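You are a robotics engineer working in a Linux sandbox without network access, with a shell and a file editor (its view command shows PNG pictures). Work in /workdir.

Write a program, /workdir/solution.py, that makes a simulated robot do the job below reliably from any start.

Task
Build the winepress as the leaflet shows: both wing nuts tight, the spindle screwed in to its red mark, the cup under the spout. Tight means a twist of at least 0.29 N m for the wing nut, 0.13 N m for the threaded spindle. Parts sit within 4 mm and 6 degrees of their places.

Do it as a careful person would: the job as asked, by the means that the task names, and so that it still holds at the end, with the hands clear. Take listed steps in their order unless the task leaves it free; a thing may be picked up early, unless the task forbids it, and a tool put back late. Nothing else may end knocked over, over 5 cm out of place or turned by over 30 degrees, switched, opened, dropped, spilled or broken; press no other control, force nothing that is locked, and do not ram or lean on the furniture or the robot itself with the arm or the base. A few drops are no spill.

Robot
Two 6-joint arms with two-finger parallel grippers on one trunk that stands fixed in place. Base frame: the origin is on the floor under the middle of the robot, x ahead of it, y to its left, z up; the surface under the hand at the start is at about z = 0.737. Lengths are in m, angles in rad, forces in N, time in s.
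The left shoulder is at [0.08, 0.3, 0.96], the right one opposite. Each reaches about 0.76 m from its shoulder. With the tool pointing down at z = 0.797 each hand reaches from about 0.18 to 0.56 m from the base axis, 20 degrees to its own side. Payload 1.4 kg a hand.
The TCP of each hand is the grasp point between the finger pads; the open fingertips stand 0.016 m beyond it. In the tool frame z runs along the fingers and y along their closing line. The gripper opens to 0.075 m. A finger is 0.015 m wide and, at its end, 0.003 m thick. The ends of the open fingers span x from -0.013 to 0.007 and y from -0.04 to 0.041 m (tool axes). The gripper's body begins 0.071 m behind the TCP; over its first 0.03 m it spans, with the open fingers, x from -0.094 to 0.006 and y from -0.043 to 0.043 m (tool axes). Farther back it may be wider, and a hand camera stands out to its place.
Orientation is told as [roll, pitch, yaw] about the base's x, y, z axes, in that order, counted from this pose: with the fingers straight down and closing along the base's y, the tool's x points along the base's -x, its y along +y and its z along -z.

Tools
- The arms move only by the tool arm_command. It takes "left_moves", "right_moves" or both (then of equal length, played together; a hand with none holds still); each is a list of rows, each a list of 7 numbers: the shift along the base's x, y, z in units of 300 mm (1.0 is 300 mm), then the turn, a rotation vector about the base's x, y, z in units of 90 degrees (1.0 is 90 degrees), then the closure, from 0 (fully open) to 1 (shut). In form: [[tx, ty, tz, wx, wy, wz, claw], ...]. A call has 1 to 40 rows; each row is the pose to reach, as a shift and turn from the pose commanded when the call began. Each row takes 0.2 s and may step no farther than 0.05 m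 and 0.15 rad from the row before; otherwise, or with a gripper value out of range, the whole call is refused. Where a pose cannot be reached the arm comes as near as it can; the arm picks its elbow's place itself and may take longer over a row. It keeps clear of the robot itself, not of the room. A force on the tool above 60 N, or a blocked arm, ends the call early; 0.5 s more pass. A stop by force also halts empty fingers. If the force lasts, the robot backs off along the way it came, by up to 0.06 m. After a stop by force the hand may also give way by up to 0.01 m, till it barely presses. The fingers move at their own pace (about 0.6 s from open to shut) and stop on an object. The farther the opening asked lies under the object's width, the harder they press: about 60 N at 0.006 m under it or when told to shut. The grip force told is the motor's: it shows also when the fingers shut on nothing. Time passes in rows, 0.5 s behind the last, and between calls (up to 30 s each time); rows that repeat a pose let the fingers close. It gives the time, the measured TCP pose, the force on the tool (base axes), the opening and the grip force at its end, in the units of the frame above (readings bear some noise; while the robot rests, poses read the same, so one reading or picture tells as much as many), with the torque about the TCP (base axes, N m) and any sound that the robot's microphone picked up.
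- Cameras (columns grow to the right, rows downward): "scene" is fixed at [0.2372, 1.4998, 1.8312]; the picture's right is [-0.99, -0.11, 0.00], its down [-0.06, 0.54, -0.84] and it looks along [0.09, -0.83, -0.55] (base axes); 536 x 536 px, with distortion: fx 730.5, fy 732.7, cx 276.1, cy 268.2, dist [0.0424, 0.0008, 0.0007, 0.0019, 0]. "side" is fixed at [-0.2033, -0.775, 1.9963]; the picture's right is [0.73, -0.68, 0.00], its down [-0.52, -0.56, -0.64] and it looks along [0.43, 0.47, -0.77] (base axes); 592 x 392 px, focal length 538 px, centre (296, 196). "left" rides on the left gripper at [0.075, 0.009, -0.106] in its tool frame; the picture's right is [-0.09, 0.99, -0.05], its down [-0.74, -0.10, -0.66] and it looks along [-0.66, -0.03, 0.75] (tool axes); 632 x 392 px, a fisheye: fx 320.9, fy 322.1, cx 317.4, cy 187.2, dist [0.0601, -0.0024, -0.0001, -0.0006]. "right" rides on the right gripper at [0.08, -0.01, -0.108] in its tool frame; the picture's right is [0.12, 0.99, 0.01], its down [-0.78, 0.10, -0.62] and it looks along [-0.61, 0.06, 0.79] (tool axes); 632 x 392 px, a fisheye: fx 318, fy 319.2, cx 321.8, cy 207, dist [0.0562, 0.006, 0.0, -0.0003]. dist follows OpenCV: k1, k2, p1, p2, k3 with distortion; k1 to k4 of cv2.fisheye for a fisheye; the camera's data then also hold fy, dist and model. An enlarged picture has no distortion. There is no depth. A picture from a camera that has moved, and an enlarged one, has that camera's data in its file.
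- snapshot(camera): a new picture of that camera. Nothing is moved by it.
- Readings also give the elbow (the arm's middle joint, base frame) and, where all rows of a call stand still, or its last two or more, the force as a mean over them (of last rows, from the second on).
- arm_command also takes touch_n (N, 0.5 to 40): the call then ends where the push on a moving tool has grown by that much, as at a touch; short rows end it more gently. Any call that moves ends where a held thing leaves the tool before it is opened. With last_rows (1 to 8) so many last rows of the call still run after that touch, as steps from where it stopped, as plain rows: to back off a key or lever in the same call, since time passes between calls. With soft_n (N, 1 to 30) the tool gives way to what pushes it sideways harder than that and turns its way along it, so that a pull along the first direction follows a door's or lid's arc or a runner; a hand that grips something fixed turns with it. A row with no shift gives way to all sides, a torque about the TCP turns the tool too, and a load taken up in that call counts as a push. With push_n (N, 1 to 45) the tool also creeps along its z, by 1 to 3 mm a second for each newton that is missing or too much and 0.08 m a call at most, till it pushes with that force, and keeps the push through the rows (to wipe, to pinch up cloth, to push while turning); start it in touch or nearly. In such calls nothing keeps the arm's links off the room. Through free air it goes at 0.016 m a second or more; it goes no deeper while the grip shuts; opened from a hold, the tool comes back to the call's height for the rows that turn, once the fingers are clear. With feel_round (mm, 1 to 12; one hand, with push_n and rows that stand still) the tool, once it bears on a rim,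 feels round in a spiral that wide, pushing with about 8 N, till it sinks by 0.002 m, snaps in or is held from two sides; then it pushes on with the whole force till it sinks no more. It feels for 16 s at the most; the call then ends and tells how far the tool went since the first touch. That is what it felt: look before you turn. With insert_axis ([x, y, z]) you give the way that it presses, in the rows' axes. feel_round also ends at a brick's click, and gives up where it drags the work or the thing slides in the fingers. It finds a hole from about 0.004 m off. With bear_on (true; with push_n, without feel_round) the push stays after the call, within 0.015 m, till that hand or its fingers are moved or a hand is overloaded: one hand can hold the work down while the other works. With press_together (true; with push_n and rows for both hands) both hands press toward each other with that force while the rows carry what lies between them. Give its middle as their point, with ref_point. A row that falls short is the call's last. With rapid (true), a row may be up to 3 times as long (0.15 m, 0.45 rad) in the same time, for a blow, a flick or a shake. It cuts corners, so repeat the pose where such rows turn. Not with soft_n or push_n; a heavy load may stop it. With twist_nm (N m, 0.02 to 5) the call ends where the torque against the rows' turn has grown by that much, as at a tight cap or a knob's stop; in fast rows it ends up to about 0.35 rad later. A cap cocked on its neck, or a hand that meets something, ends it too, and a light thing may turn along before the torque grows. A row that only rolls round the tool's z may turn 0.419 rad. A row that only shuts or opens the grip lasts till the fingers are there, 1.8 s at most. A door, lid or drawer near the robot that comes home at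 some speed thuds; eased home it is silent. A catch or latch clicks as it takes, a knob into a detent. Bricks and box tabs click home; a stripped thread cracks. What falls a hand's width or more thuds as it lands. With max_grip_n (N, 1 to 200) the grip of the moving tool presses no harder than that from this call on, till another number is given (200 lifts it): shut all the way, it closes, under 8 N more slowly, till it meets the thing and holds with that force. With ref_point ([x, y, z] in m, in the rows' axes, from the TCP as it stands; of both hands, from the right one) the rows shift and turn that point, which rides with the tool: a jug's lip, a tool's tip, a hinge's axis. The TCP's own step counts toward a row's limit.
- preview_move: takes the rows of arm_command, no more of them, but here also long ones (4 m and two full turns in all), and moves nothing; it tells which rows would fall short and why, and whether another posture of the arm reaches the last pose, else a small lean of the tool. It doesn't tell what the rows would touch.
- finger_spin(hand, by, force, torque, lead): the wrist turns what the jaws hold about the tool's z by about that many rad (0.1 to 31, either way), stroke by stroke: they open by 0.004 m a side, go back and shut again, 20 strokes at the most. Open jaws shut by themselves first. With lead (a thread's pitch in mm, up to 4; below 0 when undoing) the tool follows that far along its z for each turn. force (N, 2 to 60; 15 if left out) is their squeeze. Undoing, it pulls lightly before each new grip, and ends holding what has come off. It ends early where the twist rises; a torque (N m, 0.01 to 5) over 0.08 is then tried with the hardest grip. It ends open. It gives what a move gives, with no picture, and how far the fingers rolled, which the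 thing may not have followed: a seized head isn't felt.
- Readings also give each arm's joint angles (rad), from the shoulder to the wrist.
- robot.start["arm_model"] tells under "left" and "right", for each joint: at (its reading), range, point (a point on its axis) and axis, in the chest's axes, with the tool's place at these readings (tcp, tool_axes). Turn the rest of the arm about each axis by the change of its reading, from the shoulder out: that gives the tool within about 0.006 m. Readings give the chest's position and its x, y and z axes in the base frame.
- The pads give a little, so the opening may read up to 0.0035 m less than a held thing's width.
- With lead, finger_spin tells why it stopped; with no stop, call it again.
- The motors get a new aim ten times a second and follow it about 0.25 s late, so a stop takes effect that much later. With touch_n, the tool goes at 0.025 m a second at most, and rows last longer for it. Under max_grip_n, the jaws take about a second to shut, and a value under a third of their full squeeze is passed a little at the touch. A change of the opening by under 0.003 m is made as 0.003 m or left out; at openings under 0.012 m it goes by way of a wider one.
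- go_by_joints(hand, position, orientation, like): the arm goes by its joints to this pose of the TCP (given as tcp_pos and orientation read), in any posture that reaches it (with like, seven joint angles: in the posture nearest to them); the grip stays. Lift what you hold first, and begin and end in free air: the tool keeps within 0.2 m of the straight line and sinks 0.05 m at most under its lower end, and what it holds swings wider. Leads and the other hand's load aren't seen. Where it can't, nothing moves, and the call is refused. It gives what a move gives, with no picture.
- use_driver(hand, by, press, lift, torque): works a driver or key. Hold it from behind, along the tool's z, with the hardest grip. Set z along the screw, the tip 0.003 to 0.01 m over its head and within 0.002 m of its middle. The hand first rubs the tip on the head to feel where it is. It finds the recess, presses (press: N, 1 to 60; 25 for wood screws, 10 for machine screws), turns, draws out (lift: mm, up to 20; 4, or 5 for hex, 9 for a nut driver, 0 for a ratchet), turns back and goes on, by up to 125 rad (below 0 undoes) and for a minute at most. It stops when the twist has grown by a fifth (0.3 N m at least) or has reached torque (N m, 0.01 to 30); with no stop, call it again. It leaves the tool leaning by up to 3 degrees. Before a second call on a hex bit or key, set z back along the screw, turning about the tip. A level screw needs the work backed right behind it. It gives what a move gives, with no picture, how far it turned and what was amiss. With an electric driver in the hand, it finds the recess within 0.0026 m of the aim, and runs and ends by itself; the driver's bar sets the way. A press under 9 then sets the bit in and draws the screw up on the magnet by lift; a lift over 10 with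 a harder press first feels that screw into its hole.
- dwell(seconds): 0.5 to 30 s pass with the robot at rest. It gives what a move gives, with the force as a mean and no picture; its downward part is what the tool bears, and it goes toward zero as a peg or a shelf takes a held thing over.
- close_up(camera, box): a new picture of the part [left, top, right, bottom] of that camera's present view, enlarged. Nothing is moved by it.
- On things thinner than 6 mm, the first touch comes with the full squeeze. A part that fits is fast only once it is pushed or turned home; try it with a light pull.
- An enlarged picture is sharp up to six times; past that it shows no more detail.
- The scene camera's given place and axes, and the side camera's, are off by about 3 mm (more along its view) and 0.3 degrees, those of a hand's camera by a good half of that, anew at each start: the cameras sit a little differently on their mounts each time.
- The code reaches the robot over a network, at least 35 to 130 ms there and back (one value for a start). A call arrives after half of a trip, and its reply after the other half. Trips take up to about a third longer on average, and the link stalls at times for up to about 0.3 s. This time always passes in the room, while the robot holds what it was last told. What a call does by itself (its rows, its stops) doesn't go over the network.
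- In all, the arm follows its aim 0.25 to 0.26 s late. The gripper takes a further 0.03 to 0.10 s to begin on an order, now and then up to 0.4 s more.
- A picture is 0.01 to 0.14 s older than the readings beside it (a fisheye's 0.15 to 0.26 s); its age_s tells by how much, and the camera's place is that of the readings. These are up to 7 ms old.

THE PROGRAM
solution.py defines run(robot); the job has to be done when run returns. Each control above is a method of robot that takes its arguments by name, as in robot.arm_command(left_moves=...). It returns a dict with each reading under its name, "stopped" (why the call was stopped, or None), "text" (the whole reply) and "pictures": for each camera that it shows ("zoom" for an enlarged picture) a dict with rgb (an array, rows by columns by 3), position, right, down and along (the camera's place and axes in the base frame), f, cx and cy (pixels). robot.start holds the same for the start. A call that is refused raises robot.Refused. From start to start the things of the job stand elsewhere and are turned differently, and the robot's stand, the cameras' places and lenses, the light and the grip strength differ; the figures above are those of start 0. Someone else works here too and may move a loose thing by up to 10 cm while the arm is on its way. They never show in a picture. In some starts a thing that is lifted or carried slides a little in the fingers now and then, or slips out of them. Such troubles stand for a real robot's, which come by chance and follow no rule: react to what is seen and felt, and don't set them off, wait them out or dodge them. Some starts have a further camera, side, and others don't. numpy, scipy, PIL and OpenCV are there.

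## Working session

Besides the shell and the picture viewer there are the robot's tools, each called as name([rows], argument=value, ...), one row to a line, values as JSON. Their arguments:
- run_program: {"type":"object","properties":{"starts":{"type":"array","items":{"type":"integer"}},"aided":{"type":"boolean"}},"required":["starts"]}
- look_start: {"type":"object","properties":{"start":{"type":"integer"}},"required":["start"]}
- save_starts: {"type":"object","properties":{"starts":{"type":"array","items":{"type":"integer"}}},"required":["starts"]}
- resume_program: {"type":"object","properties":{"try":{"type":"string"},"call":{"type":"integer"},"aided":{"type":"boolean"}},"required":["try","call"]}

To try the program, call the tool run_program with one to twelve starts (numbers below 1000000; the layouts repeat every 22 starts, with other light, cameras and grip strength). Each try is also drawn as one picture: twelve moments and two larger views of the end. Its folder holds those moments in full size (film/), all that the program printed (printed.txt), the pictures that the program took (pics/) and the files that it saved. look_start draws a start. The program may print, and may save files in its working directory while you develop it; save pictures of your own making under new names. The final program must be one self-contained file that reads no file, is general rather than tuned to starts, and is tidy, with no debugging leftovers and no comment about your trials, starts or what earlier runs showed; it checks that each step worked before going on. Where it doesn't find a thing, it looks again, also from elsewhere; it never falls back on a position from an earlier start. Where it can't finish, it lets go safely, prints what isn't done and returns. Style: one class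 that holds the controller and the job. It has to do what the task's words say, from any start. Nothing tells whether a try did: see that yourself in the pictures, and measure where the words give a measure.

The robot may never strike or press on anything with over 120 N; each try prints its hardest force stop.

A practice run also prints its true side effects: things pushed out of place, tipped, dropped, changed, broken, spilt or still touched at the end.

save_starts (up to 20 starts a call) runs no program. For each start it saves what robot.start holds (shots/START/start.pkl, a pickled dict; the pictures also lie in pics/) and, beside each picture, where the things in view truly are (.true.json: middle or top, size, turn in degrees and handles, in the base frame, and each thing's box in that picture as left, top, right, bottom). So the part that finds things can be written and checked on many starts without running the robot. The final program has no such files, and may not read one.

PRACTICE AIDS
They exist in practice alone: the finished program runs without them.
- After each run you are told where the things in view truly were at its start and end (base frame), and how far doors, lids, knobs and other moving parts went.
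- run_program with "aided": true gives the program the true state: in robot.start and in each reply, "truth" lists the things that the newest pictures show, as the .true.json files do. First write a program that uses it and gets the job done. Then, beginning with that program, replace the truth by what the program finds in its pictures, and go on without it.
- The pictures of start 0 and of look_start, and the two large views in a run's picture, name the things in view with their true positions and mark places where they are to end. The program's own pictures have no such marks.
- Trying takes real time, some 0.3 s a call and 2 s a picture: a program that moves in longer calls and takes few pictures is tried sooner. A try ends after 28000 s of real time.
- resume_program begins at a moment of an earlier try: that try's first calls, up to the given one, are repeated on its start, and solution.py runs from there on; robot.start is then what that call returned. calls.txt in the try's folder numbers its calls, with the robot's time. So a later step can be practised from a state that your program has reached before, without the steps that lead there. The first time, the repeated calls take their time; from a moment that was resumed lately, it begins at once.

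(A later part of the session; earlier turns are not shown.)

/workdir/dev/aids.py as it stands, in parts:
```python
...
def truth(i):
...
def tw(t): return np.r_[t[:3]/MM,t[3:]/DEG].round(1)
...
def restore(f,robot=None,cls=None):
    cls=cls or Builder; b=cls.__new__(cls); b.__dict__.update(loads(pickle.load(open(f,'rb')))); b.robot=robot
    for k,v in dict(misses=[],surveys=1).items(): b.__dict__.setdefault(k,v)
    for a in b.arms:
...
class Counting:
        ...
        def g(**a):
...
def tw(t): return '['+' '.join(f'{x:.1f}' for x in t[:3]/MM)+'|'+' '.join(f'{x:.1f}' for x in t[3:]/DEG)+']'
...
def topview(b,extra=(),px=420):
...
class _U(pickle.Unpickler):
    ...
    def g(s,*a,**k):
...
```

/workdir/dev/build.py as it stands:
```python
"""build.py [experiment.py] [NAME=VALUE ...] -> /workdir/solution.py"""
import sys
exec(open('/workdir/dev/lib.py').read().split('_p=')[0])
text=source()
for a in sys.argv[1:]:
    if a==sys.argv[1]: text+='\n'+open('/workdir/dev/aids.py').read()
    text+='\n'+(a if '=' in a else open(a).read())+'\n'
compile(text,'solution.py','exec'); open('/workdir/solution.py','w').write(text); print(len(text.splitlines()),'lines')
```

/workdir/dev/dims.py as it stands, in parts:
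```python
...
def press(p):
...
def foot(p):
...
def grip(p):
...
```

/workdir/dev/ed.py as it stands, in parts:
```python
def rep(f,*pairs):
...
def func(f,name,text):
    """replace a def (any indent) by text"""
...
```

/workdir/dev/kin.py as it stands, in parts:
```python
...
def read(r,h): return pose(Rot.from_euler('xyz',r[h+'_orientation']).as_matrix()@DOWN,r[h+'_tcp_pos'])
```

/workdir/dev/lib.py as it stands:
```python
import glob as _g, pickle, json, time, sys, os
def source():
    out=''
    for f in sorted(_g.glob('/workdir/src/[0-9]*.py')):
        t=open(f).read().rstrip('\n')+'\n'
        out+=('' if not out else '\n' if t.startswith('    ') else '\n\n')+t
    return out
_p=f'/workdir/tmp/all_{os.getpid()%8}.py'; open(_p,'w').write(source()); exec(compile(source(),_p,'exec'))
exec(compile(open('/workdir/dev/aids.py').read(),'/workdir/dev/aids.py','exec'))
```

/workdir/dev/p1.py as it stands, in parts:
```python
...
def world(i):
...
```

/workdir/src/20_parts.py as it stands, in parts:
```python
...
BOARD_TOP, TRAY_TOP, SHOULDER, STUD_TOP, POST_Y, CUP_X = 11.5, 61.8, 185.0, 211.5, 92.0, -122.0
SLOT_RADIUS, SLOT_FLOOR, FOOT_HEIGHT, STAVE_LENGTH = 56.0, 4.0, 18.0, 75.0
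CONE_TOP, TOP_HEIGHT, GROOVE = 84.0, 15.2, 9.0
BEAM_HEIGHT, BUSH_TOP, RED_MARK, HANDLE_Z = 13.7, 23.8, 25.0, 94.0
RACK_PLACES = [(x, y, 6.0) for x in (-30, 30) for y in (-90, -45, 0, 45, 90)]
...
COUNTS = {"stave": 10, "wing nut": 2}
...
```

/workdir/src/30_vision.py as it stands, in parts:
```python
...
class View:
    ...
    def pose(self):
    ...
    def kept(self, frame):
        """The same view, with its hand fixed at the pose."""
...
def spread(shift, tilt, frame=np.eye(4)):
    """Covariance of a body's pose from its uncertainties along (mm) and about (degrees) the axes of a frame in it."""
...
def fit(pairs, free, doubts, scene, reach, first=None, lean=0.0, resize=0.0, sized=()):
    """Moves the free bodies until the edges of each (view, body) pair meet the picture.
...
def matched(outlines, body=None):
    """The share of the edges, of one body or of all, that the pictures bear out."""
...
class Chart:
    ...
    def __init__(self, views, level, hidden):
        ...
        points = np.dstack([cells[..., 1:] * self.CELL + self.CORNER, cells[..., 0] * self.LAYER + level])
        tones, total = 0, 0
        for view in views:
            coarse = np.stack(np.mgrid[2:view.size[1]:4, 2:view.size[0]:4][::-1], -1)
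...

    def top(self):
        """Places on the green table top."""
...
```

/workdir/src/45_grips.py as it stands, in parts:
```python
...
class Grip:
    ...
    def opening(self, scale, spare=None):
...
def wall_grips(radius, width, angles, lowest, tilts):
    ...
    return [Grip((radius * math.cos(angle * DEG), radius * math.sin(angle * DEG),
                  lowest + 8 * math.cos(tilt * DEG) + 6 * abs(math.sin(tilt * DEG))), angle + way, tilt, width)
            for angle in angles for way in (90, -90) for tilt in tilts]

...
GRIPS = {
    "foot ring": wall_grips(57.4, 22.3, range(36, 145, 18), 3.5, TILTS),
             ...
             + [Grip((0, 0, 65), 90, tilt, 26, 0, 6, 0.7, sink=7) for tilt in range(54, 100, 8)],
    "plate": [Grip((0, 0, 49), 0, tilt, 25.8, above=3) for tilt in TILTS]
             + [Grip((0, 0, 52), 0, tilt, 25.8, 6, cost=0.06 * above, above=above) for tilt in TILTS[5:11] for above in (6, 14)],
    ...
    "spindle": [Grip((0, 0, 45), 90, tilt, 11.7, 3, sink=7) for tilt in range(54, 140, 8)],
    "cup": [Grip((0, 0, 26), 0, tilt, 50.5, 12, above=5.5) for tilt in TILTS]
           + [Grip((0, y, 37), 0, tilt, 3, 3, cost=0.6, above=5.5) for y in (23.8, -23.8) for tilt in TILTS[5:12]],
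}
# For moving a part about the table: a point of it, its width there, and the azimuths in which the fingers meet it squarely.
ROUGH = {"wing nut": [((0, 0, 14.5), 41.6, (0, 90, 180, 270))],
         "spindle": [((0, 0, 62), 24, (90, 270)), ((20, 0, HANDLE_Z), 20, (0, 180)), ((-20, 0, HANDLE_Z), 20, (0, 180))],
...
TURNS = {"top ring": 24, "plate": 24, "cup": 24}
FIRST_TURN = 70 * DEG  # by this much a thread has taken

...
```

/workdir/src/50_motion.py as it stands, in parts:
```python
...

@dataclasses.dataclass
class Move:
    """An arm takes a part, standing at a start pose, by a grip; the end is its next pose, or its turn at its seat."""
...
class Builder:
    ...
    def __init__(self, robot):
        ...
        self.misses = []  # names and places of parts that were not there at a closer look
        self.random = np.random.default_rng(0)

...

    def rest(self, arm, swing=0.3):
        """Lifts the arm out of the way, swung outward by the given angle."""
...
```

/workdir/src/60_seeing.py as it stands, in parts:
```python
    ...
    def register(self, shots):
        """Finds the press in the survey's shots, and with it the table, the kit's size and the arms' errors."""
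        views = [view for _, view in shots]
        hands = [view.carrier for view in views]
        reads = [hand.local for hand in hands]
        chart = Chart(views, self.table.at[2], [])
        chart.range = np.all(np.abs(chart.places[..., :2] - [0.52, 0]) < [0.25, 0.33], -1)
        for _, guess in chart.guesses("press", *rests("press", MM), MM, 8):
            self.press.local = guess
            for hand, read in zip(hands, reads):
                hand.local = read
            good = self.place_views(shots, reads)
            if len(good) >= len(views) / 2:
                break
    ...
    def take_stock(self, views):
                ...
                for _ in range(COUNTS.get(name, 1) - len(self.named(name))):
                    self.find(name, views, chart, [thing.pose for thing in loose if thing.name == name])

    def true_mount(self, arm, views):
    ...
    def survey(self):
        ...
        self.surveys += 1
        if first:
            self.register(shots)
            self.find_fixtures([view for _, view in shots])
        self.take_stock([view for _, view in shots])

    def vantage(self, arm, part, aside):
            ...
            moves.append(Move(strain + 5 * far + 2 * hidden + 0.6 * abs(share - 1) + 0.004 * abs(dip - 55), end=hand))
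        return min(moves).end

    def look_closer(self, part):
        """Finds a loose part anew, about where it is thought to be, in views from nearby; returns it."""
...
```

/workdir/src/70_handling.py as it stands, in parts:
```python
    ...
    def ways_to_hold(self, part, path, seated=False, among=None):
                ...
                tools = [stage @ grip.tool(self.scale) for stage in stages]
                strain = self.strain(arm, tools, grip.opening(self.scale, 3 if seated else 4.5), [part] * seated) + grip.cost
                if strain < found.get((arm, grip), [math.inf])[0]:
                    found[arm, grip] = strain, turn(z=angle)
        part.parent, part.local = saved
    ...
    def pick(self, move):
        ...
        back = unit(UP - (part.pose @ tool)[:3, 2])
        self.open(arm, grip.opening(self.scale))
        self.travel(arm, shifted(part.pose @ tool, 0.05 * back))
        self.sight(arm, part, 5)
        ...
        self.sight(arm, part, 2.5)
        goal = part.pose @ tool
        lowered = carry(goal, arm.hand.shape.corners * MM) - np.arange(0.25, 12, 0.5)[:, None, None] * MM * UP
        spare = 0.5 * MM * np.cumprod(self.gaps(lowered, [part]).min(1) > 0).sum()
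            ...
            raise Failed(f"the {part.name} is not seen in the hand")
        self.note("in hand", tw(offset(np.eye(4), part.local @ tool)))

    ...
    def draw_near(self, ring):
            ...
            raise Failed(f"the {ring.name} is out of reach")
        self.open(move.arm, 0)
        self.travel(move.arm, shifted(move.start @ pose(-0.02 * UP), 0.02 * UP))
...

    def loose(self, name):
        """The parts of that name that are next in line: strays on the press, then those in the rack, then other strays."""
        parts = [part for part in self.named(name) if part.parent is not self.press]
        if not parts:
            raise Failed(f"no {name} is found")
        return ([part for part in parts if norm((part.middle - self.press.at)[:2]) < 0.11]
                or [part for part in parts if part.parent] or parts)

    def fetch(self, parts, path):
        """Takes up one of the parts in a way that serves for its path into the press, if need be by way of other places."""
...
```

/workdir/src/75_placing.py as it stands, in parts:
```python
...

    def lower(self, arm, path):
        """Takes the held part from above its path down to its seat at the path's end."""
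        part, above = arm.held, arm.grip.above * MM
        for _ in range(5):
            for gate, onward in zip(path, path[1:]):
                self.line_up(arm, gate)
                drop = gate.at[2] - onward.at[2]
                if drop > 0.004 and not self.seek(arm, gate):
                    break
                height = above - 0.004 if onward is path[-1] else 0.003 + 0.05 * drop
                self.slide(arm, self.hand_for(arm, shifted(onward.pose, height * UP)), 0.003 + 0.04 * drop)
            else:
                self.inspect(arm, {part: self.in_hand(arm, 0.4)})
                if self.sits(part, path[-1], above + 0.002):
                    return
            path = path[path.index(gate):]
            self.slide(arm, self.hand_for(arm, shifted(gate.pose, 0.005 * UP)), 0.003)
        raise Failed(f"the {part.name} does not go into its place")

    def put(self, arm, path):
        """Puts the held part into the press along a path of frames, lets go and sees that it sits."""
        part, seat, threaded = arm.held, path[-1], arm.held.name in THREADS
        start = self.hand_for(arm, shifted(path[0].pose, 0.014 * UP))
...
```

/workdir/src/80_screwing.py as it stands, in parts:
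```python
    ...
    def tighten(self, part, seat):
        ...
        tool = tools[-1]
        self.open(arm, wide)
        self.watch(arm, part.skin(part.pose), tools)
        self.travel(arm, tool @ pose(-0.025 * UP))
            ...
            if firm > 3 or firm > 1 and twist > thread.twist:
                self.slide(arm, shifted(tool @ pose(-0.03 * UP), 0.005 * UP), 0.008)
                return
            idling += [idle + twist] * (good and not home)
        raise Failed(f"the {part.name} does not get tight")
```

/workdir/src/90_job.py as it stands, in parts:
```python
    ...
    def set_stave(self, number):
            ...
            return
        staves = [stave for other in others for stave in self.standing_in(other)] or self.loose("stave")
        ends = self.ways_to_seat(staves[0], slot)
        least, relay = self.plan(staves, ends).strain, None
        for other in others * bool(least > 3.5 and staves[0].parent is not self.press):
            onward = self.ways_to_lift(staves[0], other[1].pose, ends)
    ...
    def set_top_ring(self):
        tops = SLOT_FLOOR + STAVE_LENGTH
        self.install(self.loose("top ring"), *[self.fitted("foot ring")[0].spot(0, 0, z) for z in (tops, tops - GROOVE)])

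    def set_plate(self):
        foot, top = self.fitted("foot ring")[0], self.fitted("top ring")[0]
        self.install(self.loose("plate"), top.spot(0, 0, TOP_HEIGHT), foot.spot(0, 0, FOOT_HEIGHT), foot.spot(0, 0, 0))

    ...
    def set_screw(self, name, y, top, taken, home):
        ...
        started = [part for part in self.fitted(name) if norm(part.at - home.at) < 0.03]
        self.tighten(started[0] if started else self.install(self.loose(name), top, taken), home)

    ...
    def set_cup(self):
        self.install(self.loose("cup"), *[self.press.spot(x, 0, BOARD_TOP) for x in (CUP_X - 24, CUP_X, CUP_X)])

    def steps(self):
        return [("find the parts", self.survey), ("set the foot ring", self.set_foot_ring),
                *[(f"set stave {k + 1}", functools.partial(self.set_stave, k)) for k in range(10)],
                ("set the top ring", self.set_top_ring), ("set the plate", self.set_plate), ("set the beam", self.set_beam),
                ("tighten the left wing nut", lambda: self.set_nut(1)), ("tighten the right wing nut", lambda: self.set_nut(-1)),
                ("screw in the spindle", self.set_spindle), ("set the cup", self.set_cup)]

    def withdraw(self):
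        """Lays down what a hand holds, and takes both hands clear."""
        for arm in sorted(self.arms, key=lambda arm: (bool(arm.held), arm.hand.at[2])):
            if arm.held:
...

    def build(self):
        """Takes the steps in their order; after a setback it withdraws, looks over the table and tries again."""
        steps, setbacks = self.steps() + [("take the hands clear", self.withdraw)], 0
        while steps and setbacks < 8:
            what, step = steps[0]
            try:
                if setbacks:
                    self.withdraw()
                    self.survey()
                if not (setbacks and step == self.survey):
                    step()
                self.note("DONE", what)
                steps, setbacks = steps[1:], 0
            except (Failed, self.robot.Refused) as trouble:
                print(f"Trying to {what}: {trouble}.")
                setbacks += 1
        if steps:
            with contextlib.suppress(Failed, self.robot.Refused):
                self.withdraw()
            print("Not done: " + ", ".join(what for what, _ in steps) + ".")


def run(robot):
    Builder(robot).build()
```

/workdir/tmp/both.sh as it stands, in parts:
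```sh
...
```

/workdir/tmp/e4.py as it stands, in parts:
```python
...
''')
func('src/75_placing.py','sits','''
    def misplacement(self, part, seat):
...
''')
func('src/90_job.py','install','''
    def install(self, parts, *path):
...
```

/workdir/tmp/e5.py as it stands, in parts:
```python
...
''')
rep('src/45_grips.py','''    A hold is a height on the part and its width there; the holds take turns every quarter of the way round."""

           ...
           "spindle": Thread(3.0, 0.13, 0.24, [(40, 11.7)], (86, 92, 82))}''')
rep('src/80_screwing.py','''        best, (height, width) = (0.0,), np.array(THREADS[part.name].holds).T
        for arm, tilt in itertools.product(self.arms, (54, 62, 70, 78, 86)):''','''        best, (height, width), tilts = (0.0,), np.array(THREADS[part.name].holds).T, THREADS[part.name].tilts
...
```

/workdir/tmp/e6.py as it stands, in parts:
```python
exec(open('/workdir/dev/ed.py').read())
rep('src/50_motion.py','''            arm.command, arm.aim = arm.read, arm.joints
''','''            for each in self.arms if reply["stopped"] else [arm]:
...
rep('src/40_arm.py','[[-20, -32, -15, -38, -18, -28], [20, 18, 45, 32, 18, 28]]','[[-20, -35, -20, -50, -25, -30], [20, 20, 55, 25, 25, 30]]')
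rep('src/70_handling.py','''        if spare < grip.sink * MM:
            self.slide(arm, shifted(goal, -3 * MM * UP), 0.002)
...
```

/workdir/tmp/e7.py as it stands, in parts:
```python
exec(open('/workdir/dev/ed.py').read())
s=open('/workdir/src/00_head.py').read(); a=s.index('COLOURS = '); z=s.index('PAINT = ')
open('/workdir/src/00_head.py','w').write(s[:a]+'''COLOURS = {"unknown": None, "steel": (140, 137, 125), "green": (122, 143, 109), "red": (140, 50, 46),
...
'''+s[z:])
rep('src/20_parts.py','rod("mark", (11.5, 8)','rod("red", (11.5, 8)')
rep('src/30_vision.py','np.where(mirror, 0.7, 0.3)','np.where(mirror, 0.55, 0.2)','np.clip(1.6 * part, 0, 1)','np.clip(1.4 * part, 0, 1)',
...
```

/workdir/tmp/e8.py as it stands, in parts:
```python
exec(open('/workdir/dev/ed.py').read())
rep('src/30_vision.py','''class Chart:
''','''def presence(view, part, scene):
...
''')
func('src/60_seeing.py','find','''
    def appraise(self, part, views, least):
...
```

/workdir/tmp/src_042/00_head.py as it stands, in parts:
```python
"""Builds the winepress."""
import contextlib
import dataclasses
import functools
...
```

```bash
cd /workdir && cp -r src tmp/src_044 && cat > tmp/e.py <<'E'
exec(open('/workdir/dev/ed.py').read())
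rep('src/00_head.py','import contextlib\n','import collections\nimport contextlib\n')
rep('src/30_vision.py','        tones, total = 0, 0\n','        tones, total = np.zeros(points.shape), np.zeros(points.shape[:2])\n')
rep('src/45_grips.py',
'''ROUGH = {"wing nut": [((0, 0, 14.5), 41.6, (0, 90, 180, 270))],''',
'''ROUGH = {"wing nut": [((0, 0, 14.5), 41.6, (90, 270)), ((14, 0, 12), 26, (0, 180)), ((-14, 0, 12), 26, (0, 180))],''',
'25.8, above=3) for','25.8, above=1.5) for',
'50.5, 12, above=5.5)','50.5, 12, above=1.5)',
'cost=0.6, above=5.5)','cost=0.6, above=1.5)',
'''FIRST_TURN =''','''LOOSE_FITS = ("foot ring", "top ring", "plate", "cup")  # these are not centred by their seats
FIRST_TURN =''')
rep('src/50_motion.py',
'''@dataclasses.dataclass
class Move:''','''class Undone(Failed):
    """What an earlier step did holds no longer."""


@dataclasses.dataclass
class Move:''',
'''        self.random =''','''        self.mishaps = collections.Counter()  # how often each arm has failed to take a part by each grip
        self.tight = []  # the parts that are screwed home
        self.random =''',
'''    def rest(self, arm, swing=0.3):''','''    def set_jaws(self, arm, opening):
        """Takes the empty hand into free air and gives it an opening there."""
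        self.play(arm, self.escape(arm, arm.joints)[1:])
        self.open(arm, opening)

    def rest(self, arm, swing=0.3):''')
rep('src/60_seeing.py',
'''                    self.find(name, views, chart, [thing.pose for thing in loose if thing.name == name])
''','''                    known = [thing.pose for thing in loose if thing.name == name]
                    if name == "stave":
                        self.find(name, views, chart, known + [self.named("rack")[0].spot(*at).pose for at in RACK_PLACES], 0.75)
                    else:
                        self.find(name, views, chart, known)

    def still_there(self, part, views):
        """Whether the views bear out a part in its place, as far as they show that place."""
        views, local = [view.kept(view.carrier.pose) for view in self.best_views(views, part, 4)], part.local
        outlines, _ = fit([(view, part) for view in views], [part] + [view.carrier for view in views],
                          [spread(1.5, [1.5, 1.5, 6])] + [spread(1, 0.01)] * len(views), self.scene, 0.004)
        part.local = local
        self.note(round(100 * matched(outlines)), end=" ")
        return not outlines or matched(outlines) > 0.24
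''',
'''        if first:
            self.register(shots)
            self.find_fixtures([view for _, view in shots])
        self.take_stock([view for _, view in shots])
''','''        views = [view for _, view in shots]
        if first:
            self.register(shots)
            self.find_fixtures(views)
        gone = [part for part in self.things if part.parent is self.press and not self.still_there(part, views)]
        for part in gone:
            part.attach(None)
        self.take_stock(views)
        if gone:
            raise Undone(f"the {gone[0].name} is no longer in its place")
''',
'''        return min(moves).end

    def look_closer''','''        if min(moves).strain == math.inf:
            self.misses.append((part.name, part.middle))
            raise Failed(f"the {part.name} is out of reach")
        return min(moves).end

    def look_closer''')
rep('src/70_handling.py',
'''[part] * seated) + grip.cost
''','''[part] * seated)
                strain += grip.cost + 0.4 * self.mishaps[arm, grip]
''',
'''        self.open(arm, grip.opening(self.scale))
        self.travel''','''        self.set_jaws(arm, grip.opening(self.scale))
        self.travel''',
'''        goal = part.pose @ tool
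        lowered''','''        self.mishaps[arm, grip] += 1  # until the part is in the hand
        goal = part.pose @ tool
        lowered''',
'''        self.note("in hand",''','''        self.mishaps[arm, grip] -= 1
        self.note("in hand",''',
'self.open(move.arm, 0)','self.set_jaws(move.arm, 0)')
rep('src/80_screwing.py','''        self.open(arm, wide)
        self.watch''','''        self.set_jaws(arm, wide)
        self.watch''',
'''0.005 * UP), 0.008)
                return''','''0.005 * UP), 0.008)
                self.tight.append(part)
                return''')
func('src/75_placing.py','sits','''
    def sits(self, part, seat, aside=3.5, above=2.5):
        """Whether a part is at its seat, or at most so many millimetres beside and above it."""
        error = self.misplacement(part, seat)
        self.note("seat", tw(error)) if norm(error[:3]) < 0.03 else None
        return norm(error[:2]) < aside * MM and -0.01 < error[2] < above * MM and norm(error[3:]) < 5.5 * DEG
''')
func('src/75_placing.py','lower','''
    def lower(self, arm, path):
        """Takes the held part from above its path down to its seat at the path's end."""
        part, seat, loose, height = arm.held, path[-1], arm.held.name in LOOSE_FITS, arm.grip.above - 4
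        # A part that fits loosely is lined up once more and set down lightly, for a push would make it skid.
        path = path[:-1] + [seat.spot(0, 0, z) for z in (max(height, 1.2) - np.array([1, 0]) if loose else [height])]
        for attempt in range(6):
            for gate, onward in zip(path, path[1:]):
                self.line_up(arm, gate)
                drop = gate.at[2] - onward.at[2]
                if drop > 0.004 and not self.seek(arm, gate):
                    break
                short = 0.0 if onward is path[-1] else 0.003 + 0.05 * drop
                self.slide(arm, self.hand_for(arm, shifted(onward.pose, short * UP)), 0.003 + 0.04 * drop)
            else:
                self.inspect(arm, {part: self.in_hand(arm, 0.4)})
                if self.sits(part, seat, 1.8 + 0.3 * attempt if loose else 5, arm.grip.above + (2.5 if loose else 4.5)):
                    return
            path = path[path.index(gate):]
            self.slide(arm, self.hand_for(arm, shifted(gate.pose, 0.005 * UP)), 0.003)
        raise Failed(f"the {part.name} does not go into its place")
''')
rep('src/45_grips.py','angle + way, tilt, width)\n','angle + way, tilt, width, above=1.5)\n')
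rep('src/90_job.py',
'''        staves = [stave for other in others for stave in self.standing_in(other)] or self.loose("stave")
''','''        parked = [stave for other in others for stave in self.standing_in(other)]
        staves = parked if len(parked) == 1 else self.loose("stave")
''',
'bool(least > 3.5 and staves[0].parent is not self.press)','bool(least > 3.5 and not parked)',
'[self.fitted("foot ring")[0].spot(0, 0, z) for z in (tops, tops - GROOVE)]','[self.press.spot(0, 0, z) for z in (STAVE_TOP, STAVE_TOP - GROOVE)]',
'        tops = SLOT_FLOOR + STAVE_LENGTH\n','',
'''        foot, top = self.fitted("foot ring")[0], self.fitted("top ring")[0]
        self.install(self.loose("plate"), top.spot(0, 0, TOP_HEIGHT), foot.spot(0, 0, FOOT_HEIGHT), foot.spot(0, 0, 0))''',
'''        self.install(self.loose("plate"), self.fitted("top ring")[0].spot(0, 0, TOP_HEIGHT),
                     self.fitted("foot ring")[0].spot(0, 0, FOOT_HEIGHT), self.press.spot(0, 0, TRAY_TOP))''',
'''        self.tighten(started[0] if started else self.install(self.loose(name), top, taken), home)''',
'''        part = started[0] if started else self.install(self.loose(name), top, taken)
        if part not in self.tight:
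            self.tighten(part, home)''',
'(CUP_X - 24, CUP_X, CUP_X)','(CUP_X - 24, CUP_X)')
rep('src/20_parts.py','BEAM_HEIGHT, BUSH','STAVE_TOP = TRAY_TOP + SLOT_FLOOR + STAVE_LENGTH\nBEAM_HEIGHT, BUSH')
func('src/70_handling.py','loose','''
    def loose(self, name):
        """The parts of that name that are next in line: strays on the press, then those in the rack, then other strays."""
        parts = [part for part in self.named(name) if part.parent is not self.press or name not in COUNTS]
        if not parts:
            raise Failed(f"no {name} is found")
        return ([part for part in parts if norm((part.middle - self.press.at)[:2]) < 0.11]
                or [part for part in parts if part.parent] or parts)
''')
func('src/90_job.py','steps','''
    def steps(self):
        return [("find the parts", self.survey), ("set the foot ring", self.set_foot_ring),
                *[(f"set stave {k + 1}", functools.partial(self.set_stave, k)) for k in range(10)],
                ("look over the staves", self.survey), ("set the top ring", self.set_top_ring),
                ("set the plate", self.set_plate), ("set the beam", self.set_beam),
                ("tighten the left wing nut", lambda: self.set_nut(1)), ("tighten the right wing nut", lambda: self.set_nut(-1)),
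                ("screw in the spindle", self.set_spindle), ("set the cup", self.set_cup),
                ("look over the finished press", self.survey)]
''')
func('src/90_job.py','build','''
    def build(self):
        """Takes the steps in their order; after a setback it withdraws, looks over the table and tries again."""
        steps, number, setbacks, upset = self.steps(), 0, collections.Counter(), False
        while number < len(steps) and setbacks[number] < 8:
            what, step = steps[number]
            try:
                if upset:
                    self.withdraw()
                    if step != self.survey:
                        self.survey()
                step()
                self.note("DONE", what)
                number, upset = number + 1, False
            except Exception as trouble:  # whatever went wrong, a held part has to be laid down safely
                print(f"Trying to {what}: {trouble}.")
                if not isinstance(trouble, Failed): __import__("traceback").print_exc(file=__import__("sys").stdout)  # dev
                setbacks[number] += 1
                number, upset = (1, False) if isinstance(trouble, Undone) else (number, True)
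        if steps[number:]:
            with contextlib.suppress(Failed, self.robot.Refused):
                self.withdraw()
            print("Not done: " + ", ".join(what for what, _ in steps[number:]) + ".")
''')
rep('dev/aids.py','dict(misses=[],surveys=1)','dict(misses=[],surveys=1,mishaps=collections.Counter(),tight=[])')
E
python3 tmp/e.py && python3 dev/build.py dev/go.py MAXFAIL=6; sed -n 1,60p dev/p1.py; cat dev/sk.py
```

```text
2457 lines
exec(open('/workdir/dev/lib.py').read())
def world(i):
    b=restore(f'/workdir/state/survey{i}.pkl'); s=b.scale
    for rack in b.named('full rack'):
        rack.name='rack'; rack.shape=SHAPES['rack']; b.things+=[Body('stave',SHAPES['stave'],pose(s*np.array(p)),rack,s) for p in RACK_PLACES]
    return b
def main(i):
    b=world(i); P=b.press; t=time.time(); out=[]
    Builder.note=lambda *a,**k:None
    def pick(m):
        g=m.grip; out.append(f"{m.arm.name[0]}{g.tilt}{'^%d'%g.above if g.above else ''}{'~' if g.rough is not None else ''}"+(f":{m.strain:.0f}" if m.strain>3 else '')); m.part.parent=None; m.part.local=m.start; b.cur=m.part
    def lay(arm,f): b.cur.local=f; out[-1]+='>'
    def put(arm,path): b.cur.local=path[-1].pose; b.cur.attach(P)
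    def tighten(part,seat):
        a,tilt,lo,hi=b.sweep(part,seat); out.append(f'({a.name[0]}{tilt},{(hi-lo)/DEG:.0f})'); part.local=seat.local
    b.pick,b.lay_down,b.put,b.tighten,b.look_closer=pick,lay,put,tighten,lambda p:p
    b.travel=b.slide=b.settle=b.open=lambda *a:None
    b.hand_for=lambda *a: out.append('=') if out[-1]!='=' else None
    b.sight=lambda *a: out.append('drag')
    for what,step in b.steps()[1:]:
        if 'stave' not in what or what.endswith(' 1'): out.append(what.split()[-1][:3].upper() if 'stave' not in what else 'ST')
        try: step()
        except Failed as e:
            out.append('!!'+str(e)[:14])
            if 'cup' not in what: break
    print(i,' '.join(out),f'{time.time()-t:.0f}s',flush=True)
if 'p1' in sys.argv[0]:
    for i in map(int,sys.argv[1:]): main(i)
import sys,re,glob
for f in sorted(glob.glob(f'/workdir/runs/{sys.argv[1]}*/log.txt')):
    out='';prev=''
    for l in open(f):
        if l.startswith('line up'): out+='.'; prev='l'
        elif l.startswith('seek'):
            x,y,z=map(float,re.findall(r'-?\d+\.\d',l)[:3]); out+='S' if z<-4 else 'x' if (x*x+y*y)>3.5**2 else 's'
        elif l.startswith('closed'): out+='G'
        elif l.startswith('thread'): out+='T'
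        elif l.startswith('## FAIL'): out+='F'
        elif l.startswith('##'): out+=' '
    print(f.split('/')[-2][9:],out)
```

```bash
cd /workdir && python3 - <<'E'
exec(open('/workdir/dev/ed.py').read())
rep('dev/p1.py','b.travel=b.slide=','b.survey=b.set_jaws=b.travel=b.slide=')
E
timeout 560 bash tmp/both.sh dev/p1.py "1 0 2 3 4 5 6 14 15" "7 8 9 10 11 12 13 16 17" 2>&1 | cut -c1-260
```

```text
1 RIN drag r48^1> r48^1 ST r64 l58^8:4 r64^8:4 l53 r76 l76:3 l58 l53 l53 l54 l53 RIN l48^1 PLA l48^6 BEA r53 NUT r18~:3> l96 (l70,120) NUT r18~:3> r88 (r70,125) SPI r78 (r82,115) CUP l43^1 PRE 15s
0 RIN r38^1 ST r48 r32 r64^8:4 l38 r76 l43 l76 l48 l48 r54 r54:3 r62 RIN l38^1 PLA l38^1 BEA r48 NUT r0~:3> r64 (l70,130) NUT r96:3 (r70,130) SPI r86 (r82,110) CUP r58^1 PRE 17s
2 RIN l48^1 ST r58 r64^8:4 r58^8:3 l53 r76 l58 l76 l58 l53 l48 r53 l53 RIN r48^1 PLA l48^6 BEA r48 NUT r72 (l70,120) NUT r0~:3> r88 (r70,130) SPI r134> r94 (l82,115) CUP r38^1 PRE 14s
3 RIN l38^1:21> l38^1:21> l38^1:4> l58^1 ST r58 r64^8:4 r64^8:4 r76 l76 r48 l70 l64 r70 r62 RIN r48^1 PLA l53^1:4> r38^1 BEA r48 NUT r18~:3> r64 (l70,110) NUT r46~:3> r48 (r70,130) SPI r110> r94 (r82,110) CUP r43^1 PRE 22s
4 RIN drag drag r43^1 ST l58 l58^8:4 l53 r64^8:3 r76 r76:3 l64 l53 l53 l48 r58 l43 RIN l48^1 PLA l43^6 BEA r53 NUT r40~:5> l80 (l70,130) NUT l136> r88 (r70,120) SPI r18~> r86 (r82,120) CUP r38^1 PRE 15s
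5 RIN l43^1:3> l43^1 ST l48 l48^8:4 l38 r64^8:3 l48 r76 l76:3 l48 l48 l38 r64 l32 RIN r43^1 PLA l32^1 BEA r48 NUT r72 (l70,130) NUT r96 (r70,130) SPI r18~:3> r86 (r82,115) CUP r38^1 PRE 15s
6 RIN drag r48^1 ST r58 r64^8:4 r64^8:4 l43 r76 l58 l76 l64 l64 l58 l54 l53 RIN l48^1 PLA l48^14:5 BEA r53 NUT r72 (l70,120) NUT r120> r80 (r70,130) SPI l134:3> l94 (r82,115) CUP r38^1 PRE 18s
14 RIN r48^1 ST r48 r58 r32 r64^8:4 r76:3 l58 l76 l64 l58 l58 r62:3 l53 RIN l48^1 PLA l48^14:3 BEA r43 NUT r112> r72 (l70,120) NUT r40~:4> r80 (r70,130) SPI r32~:3> r70 (l82,115) CUP r38^1 PRE 16s
15 RIN r48^1 ST r58 r58^8:4 r58^8:3 r76 l76 r70 r58 r48 l70 r62 r62 RIN l43^1:5 = r64^1:5 PLA l53^1:3> r43^6 BEA r53> r48 NUT r32~:4> r72 (r70,100) NUT r104> r88 (r70,130) SPI r32~:4> r62 (r82,110) CUP r38^1 PRE 19s
7 RIN r43^1:21> r48^1:4 ST l43 l38^8:4 l32 l25 r76 l32 l76 l48 l48 l32 l25 l25 RIN l38^1 PLA l32^1 BEA l48 NUT l96 (l70,130) NUT r18~:3> r80 (r70,120) SPI r18~:3> r78 (l82,110) CUP l38^1 PRE 18s
8 RIN r48^1:4 ST l53 l53^8:4 r64^8:4 l48 r76 l48 l76 l53 l48 l43 l48 r58 l43 RIN l48^1 PLA l43^6 BEA r53 NUT r18~:5> l88 (l70,130) NUT r32~:3> r96 (r70,120) SPI r18~> r78 (r82,120) CUP l43^1 PRE 16s
9 RIN drag drag r43^1:3> r48^1 ST r58 l53^8:4 r64^8:4 l48 r76 l43 l76 l48 l48 l38 l54:3 l15> l38 RIN l38^1 PLA l38^1 BEA r48 NUT r18~:4> l96 (l70,130) NUT r46~:4> r96 (r70,130) SPI r0~> r86 (l82,115) CUP r43^1 PRE 21s
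10 RIN l53^1:6> l53^1 ST l64 l64^8:4 l58 r64^8:4 l76:3 l58 l76 l64 l53 l53 r64 l54 RIN r43^1 PLA l58^1:4> l48^14:3 BEA r53 NUT l80 (l70,120) NUT r120> r88 (r70,120) SPI r86 (r82,120) CUP r43^1 PRE 14s
11 RIN r38^1> r38^1 ST r48 r32 r64^8:4 r53 r76 l48 l76 l53 l48 r32 r54 r62 RIN l43^1 PLA l43^1 BEA r48 NUT l96 (l70,130) NUT r120> r80 (r70,130) SPI r70 (l82,120) CUP r38^1 PRE 15s
12 RIN l38^1 ST r38 l25 r25 l25 l25 r76 r43 l76 l25 r48 l-30 l25 l0 l0> l25 RIN r43^1 PLA l32^1 BEA r38 NUT r104:4> r64 (l70,130) NUT r0~:3> r80 (r70,130) SPI r86 (l82,110) CUP r-15^1 PRE 23s
13 RIN r43^1 ST r48 r32 l32 l32 r76 l38 l76 l48 l32 r48 l25 r32 l25 RIN l38^1 PLA l38^1 BEA r48 NUT r64 (l70,130) NUT r18~> r88 (r70,130) SPI r86 (r82,110) CUP r43^1 PRE 16s
16 RIN r48^1 ST r38 r48 r25 r64^8:4 r76 r76:3 l64 r53 l53 l54:3 l48 RIN l48^1 PLA l48^14:4 BEA r43 NUT r0~:3> r72 (l70,130) NUT r112> r72 (r70,130) SPI r18~:4> r70 (r82,110) CUP r32^1 PRE 19s
17 RIN r38^1 ST r53 r53^8:4 r58^8:4 l38 r76 l48 l76 l58 l48 l48 r64 l43 RIN l43^1 PLA l48^6 BEA r48 NUT r18~:3> r72 (l70,130) NUT !!no way to take 15s
```

```bash
cd /workdir && cat > tmp/a.py <<'E'
import sys; sys.argv=['x']
exec(open('/workdir/dev/p1.py').read())
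b=world(17); Builder.note=lambda *a,**k:None
for n in b.named('wing nut'):
    W=b.ways_to_lift(n,n.pose,list(itertools.product(b.arms,GRIPS[n.name]+rough_grips(n))))
    print(n.middle,n.pose[:3,2],[(a.name[0],g.at,g.azimuth,g.tilt,round(s,1)) for (a,g),(s,_) in W.items()][:8],len(W))
Image.fromarray(topview(b,px=700)).save('tmp/m1.png')
ROUGH['wing nut']=[((0, 0, 14.5), 41.6, (0, 90, 180, 270))]
for n in b.named('wing nut'):
    W=b.ways_to_lift(n,n.pose,list(itertools.product(b.arms,GRIPS[n.name]+rough_grips(n))))
    print(n.middle,n.pose[:3,2],[(a.name[0],g.at,g.azimuth,g.tilt,round(s,1)) for (a,g),(s,_) in W.items()][:8],len(W))
print([(t['name'],t['centre']) for t in truth(17) if 'nut' in t['name']])
E
python3 tmp/a.py
```

```text
[ 0.35 -0.15  0.74] [-0.81 -0.4  -0.44] [('l', (0, 0, 14.5), 68, 18, np.float64(3.2)), ('l', (0, 0, 14.5), 68, 32, np.float64(3.0)), ('l', (0, 0, 14.5), 248, 0, np.float64(4.0)), ('l', (14, 0, 12), 0, 32, np.float64(1.6)), ('l', (14, 0, 12), 0, 40, np.float64(1.5)), ('l', (14, 0, 12), 0, 46, np.float64(1.4)), ('l', (14, 0, 12), 22, 18, np.float64(3.6)), ('l', (-14, 0, 12), 0, 18, np.float64(1.1))] 56
[ 0.45 -0.6   0.74] [ 0.56 -0.82 -0.14] [] 0
[ 0.35 -0.15  0.74] [-0.81 -0.4  -0.44] [('l', (0, 0, 14.5), 0, 46, np.float64(1.8)), ('l', (0, 0, 14.5), 22, 18, np.float64(2.4)), ('l', (0, 0, 14.5), 22, 32, np.float64(2.2)), ('l', (0, 0, 14.5), 22, 40, np.float64(2.3)), ('l', (0, 0, 14.5), 22, 46, np.float64(2.4)), ('l', (0, 0, 14.5), 68, 18, np.float64(3.2)), ('l', (0, 0, 14.5), 68, 32, np.float64(3.0)), ('l', (0, 0, 14.5), 248, 0, np.float64(4.0))] 28
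[ 0.45 -0.6   0.74] [ 0.56 -0.82 -0.14] [] 0
[('wing nut', [0.446, -0.243, 0.744])]
```

```bash
cd /workdir && python3 dev/build.py dev/go.py MAXFAIL=7; df -h /workdir | tail -1; du -sh runs | tail -1
```

```text
2457 lines
/dev/vda        252G   12G   70G  15% /
9.6G	runs
```

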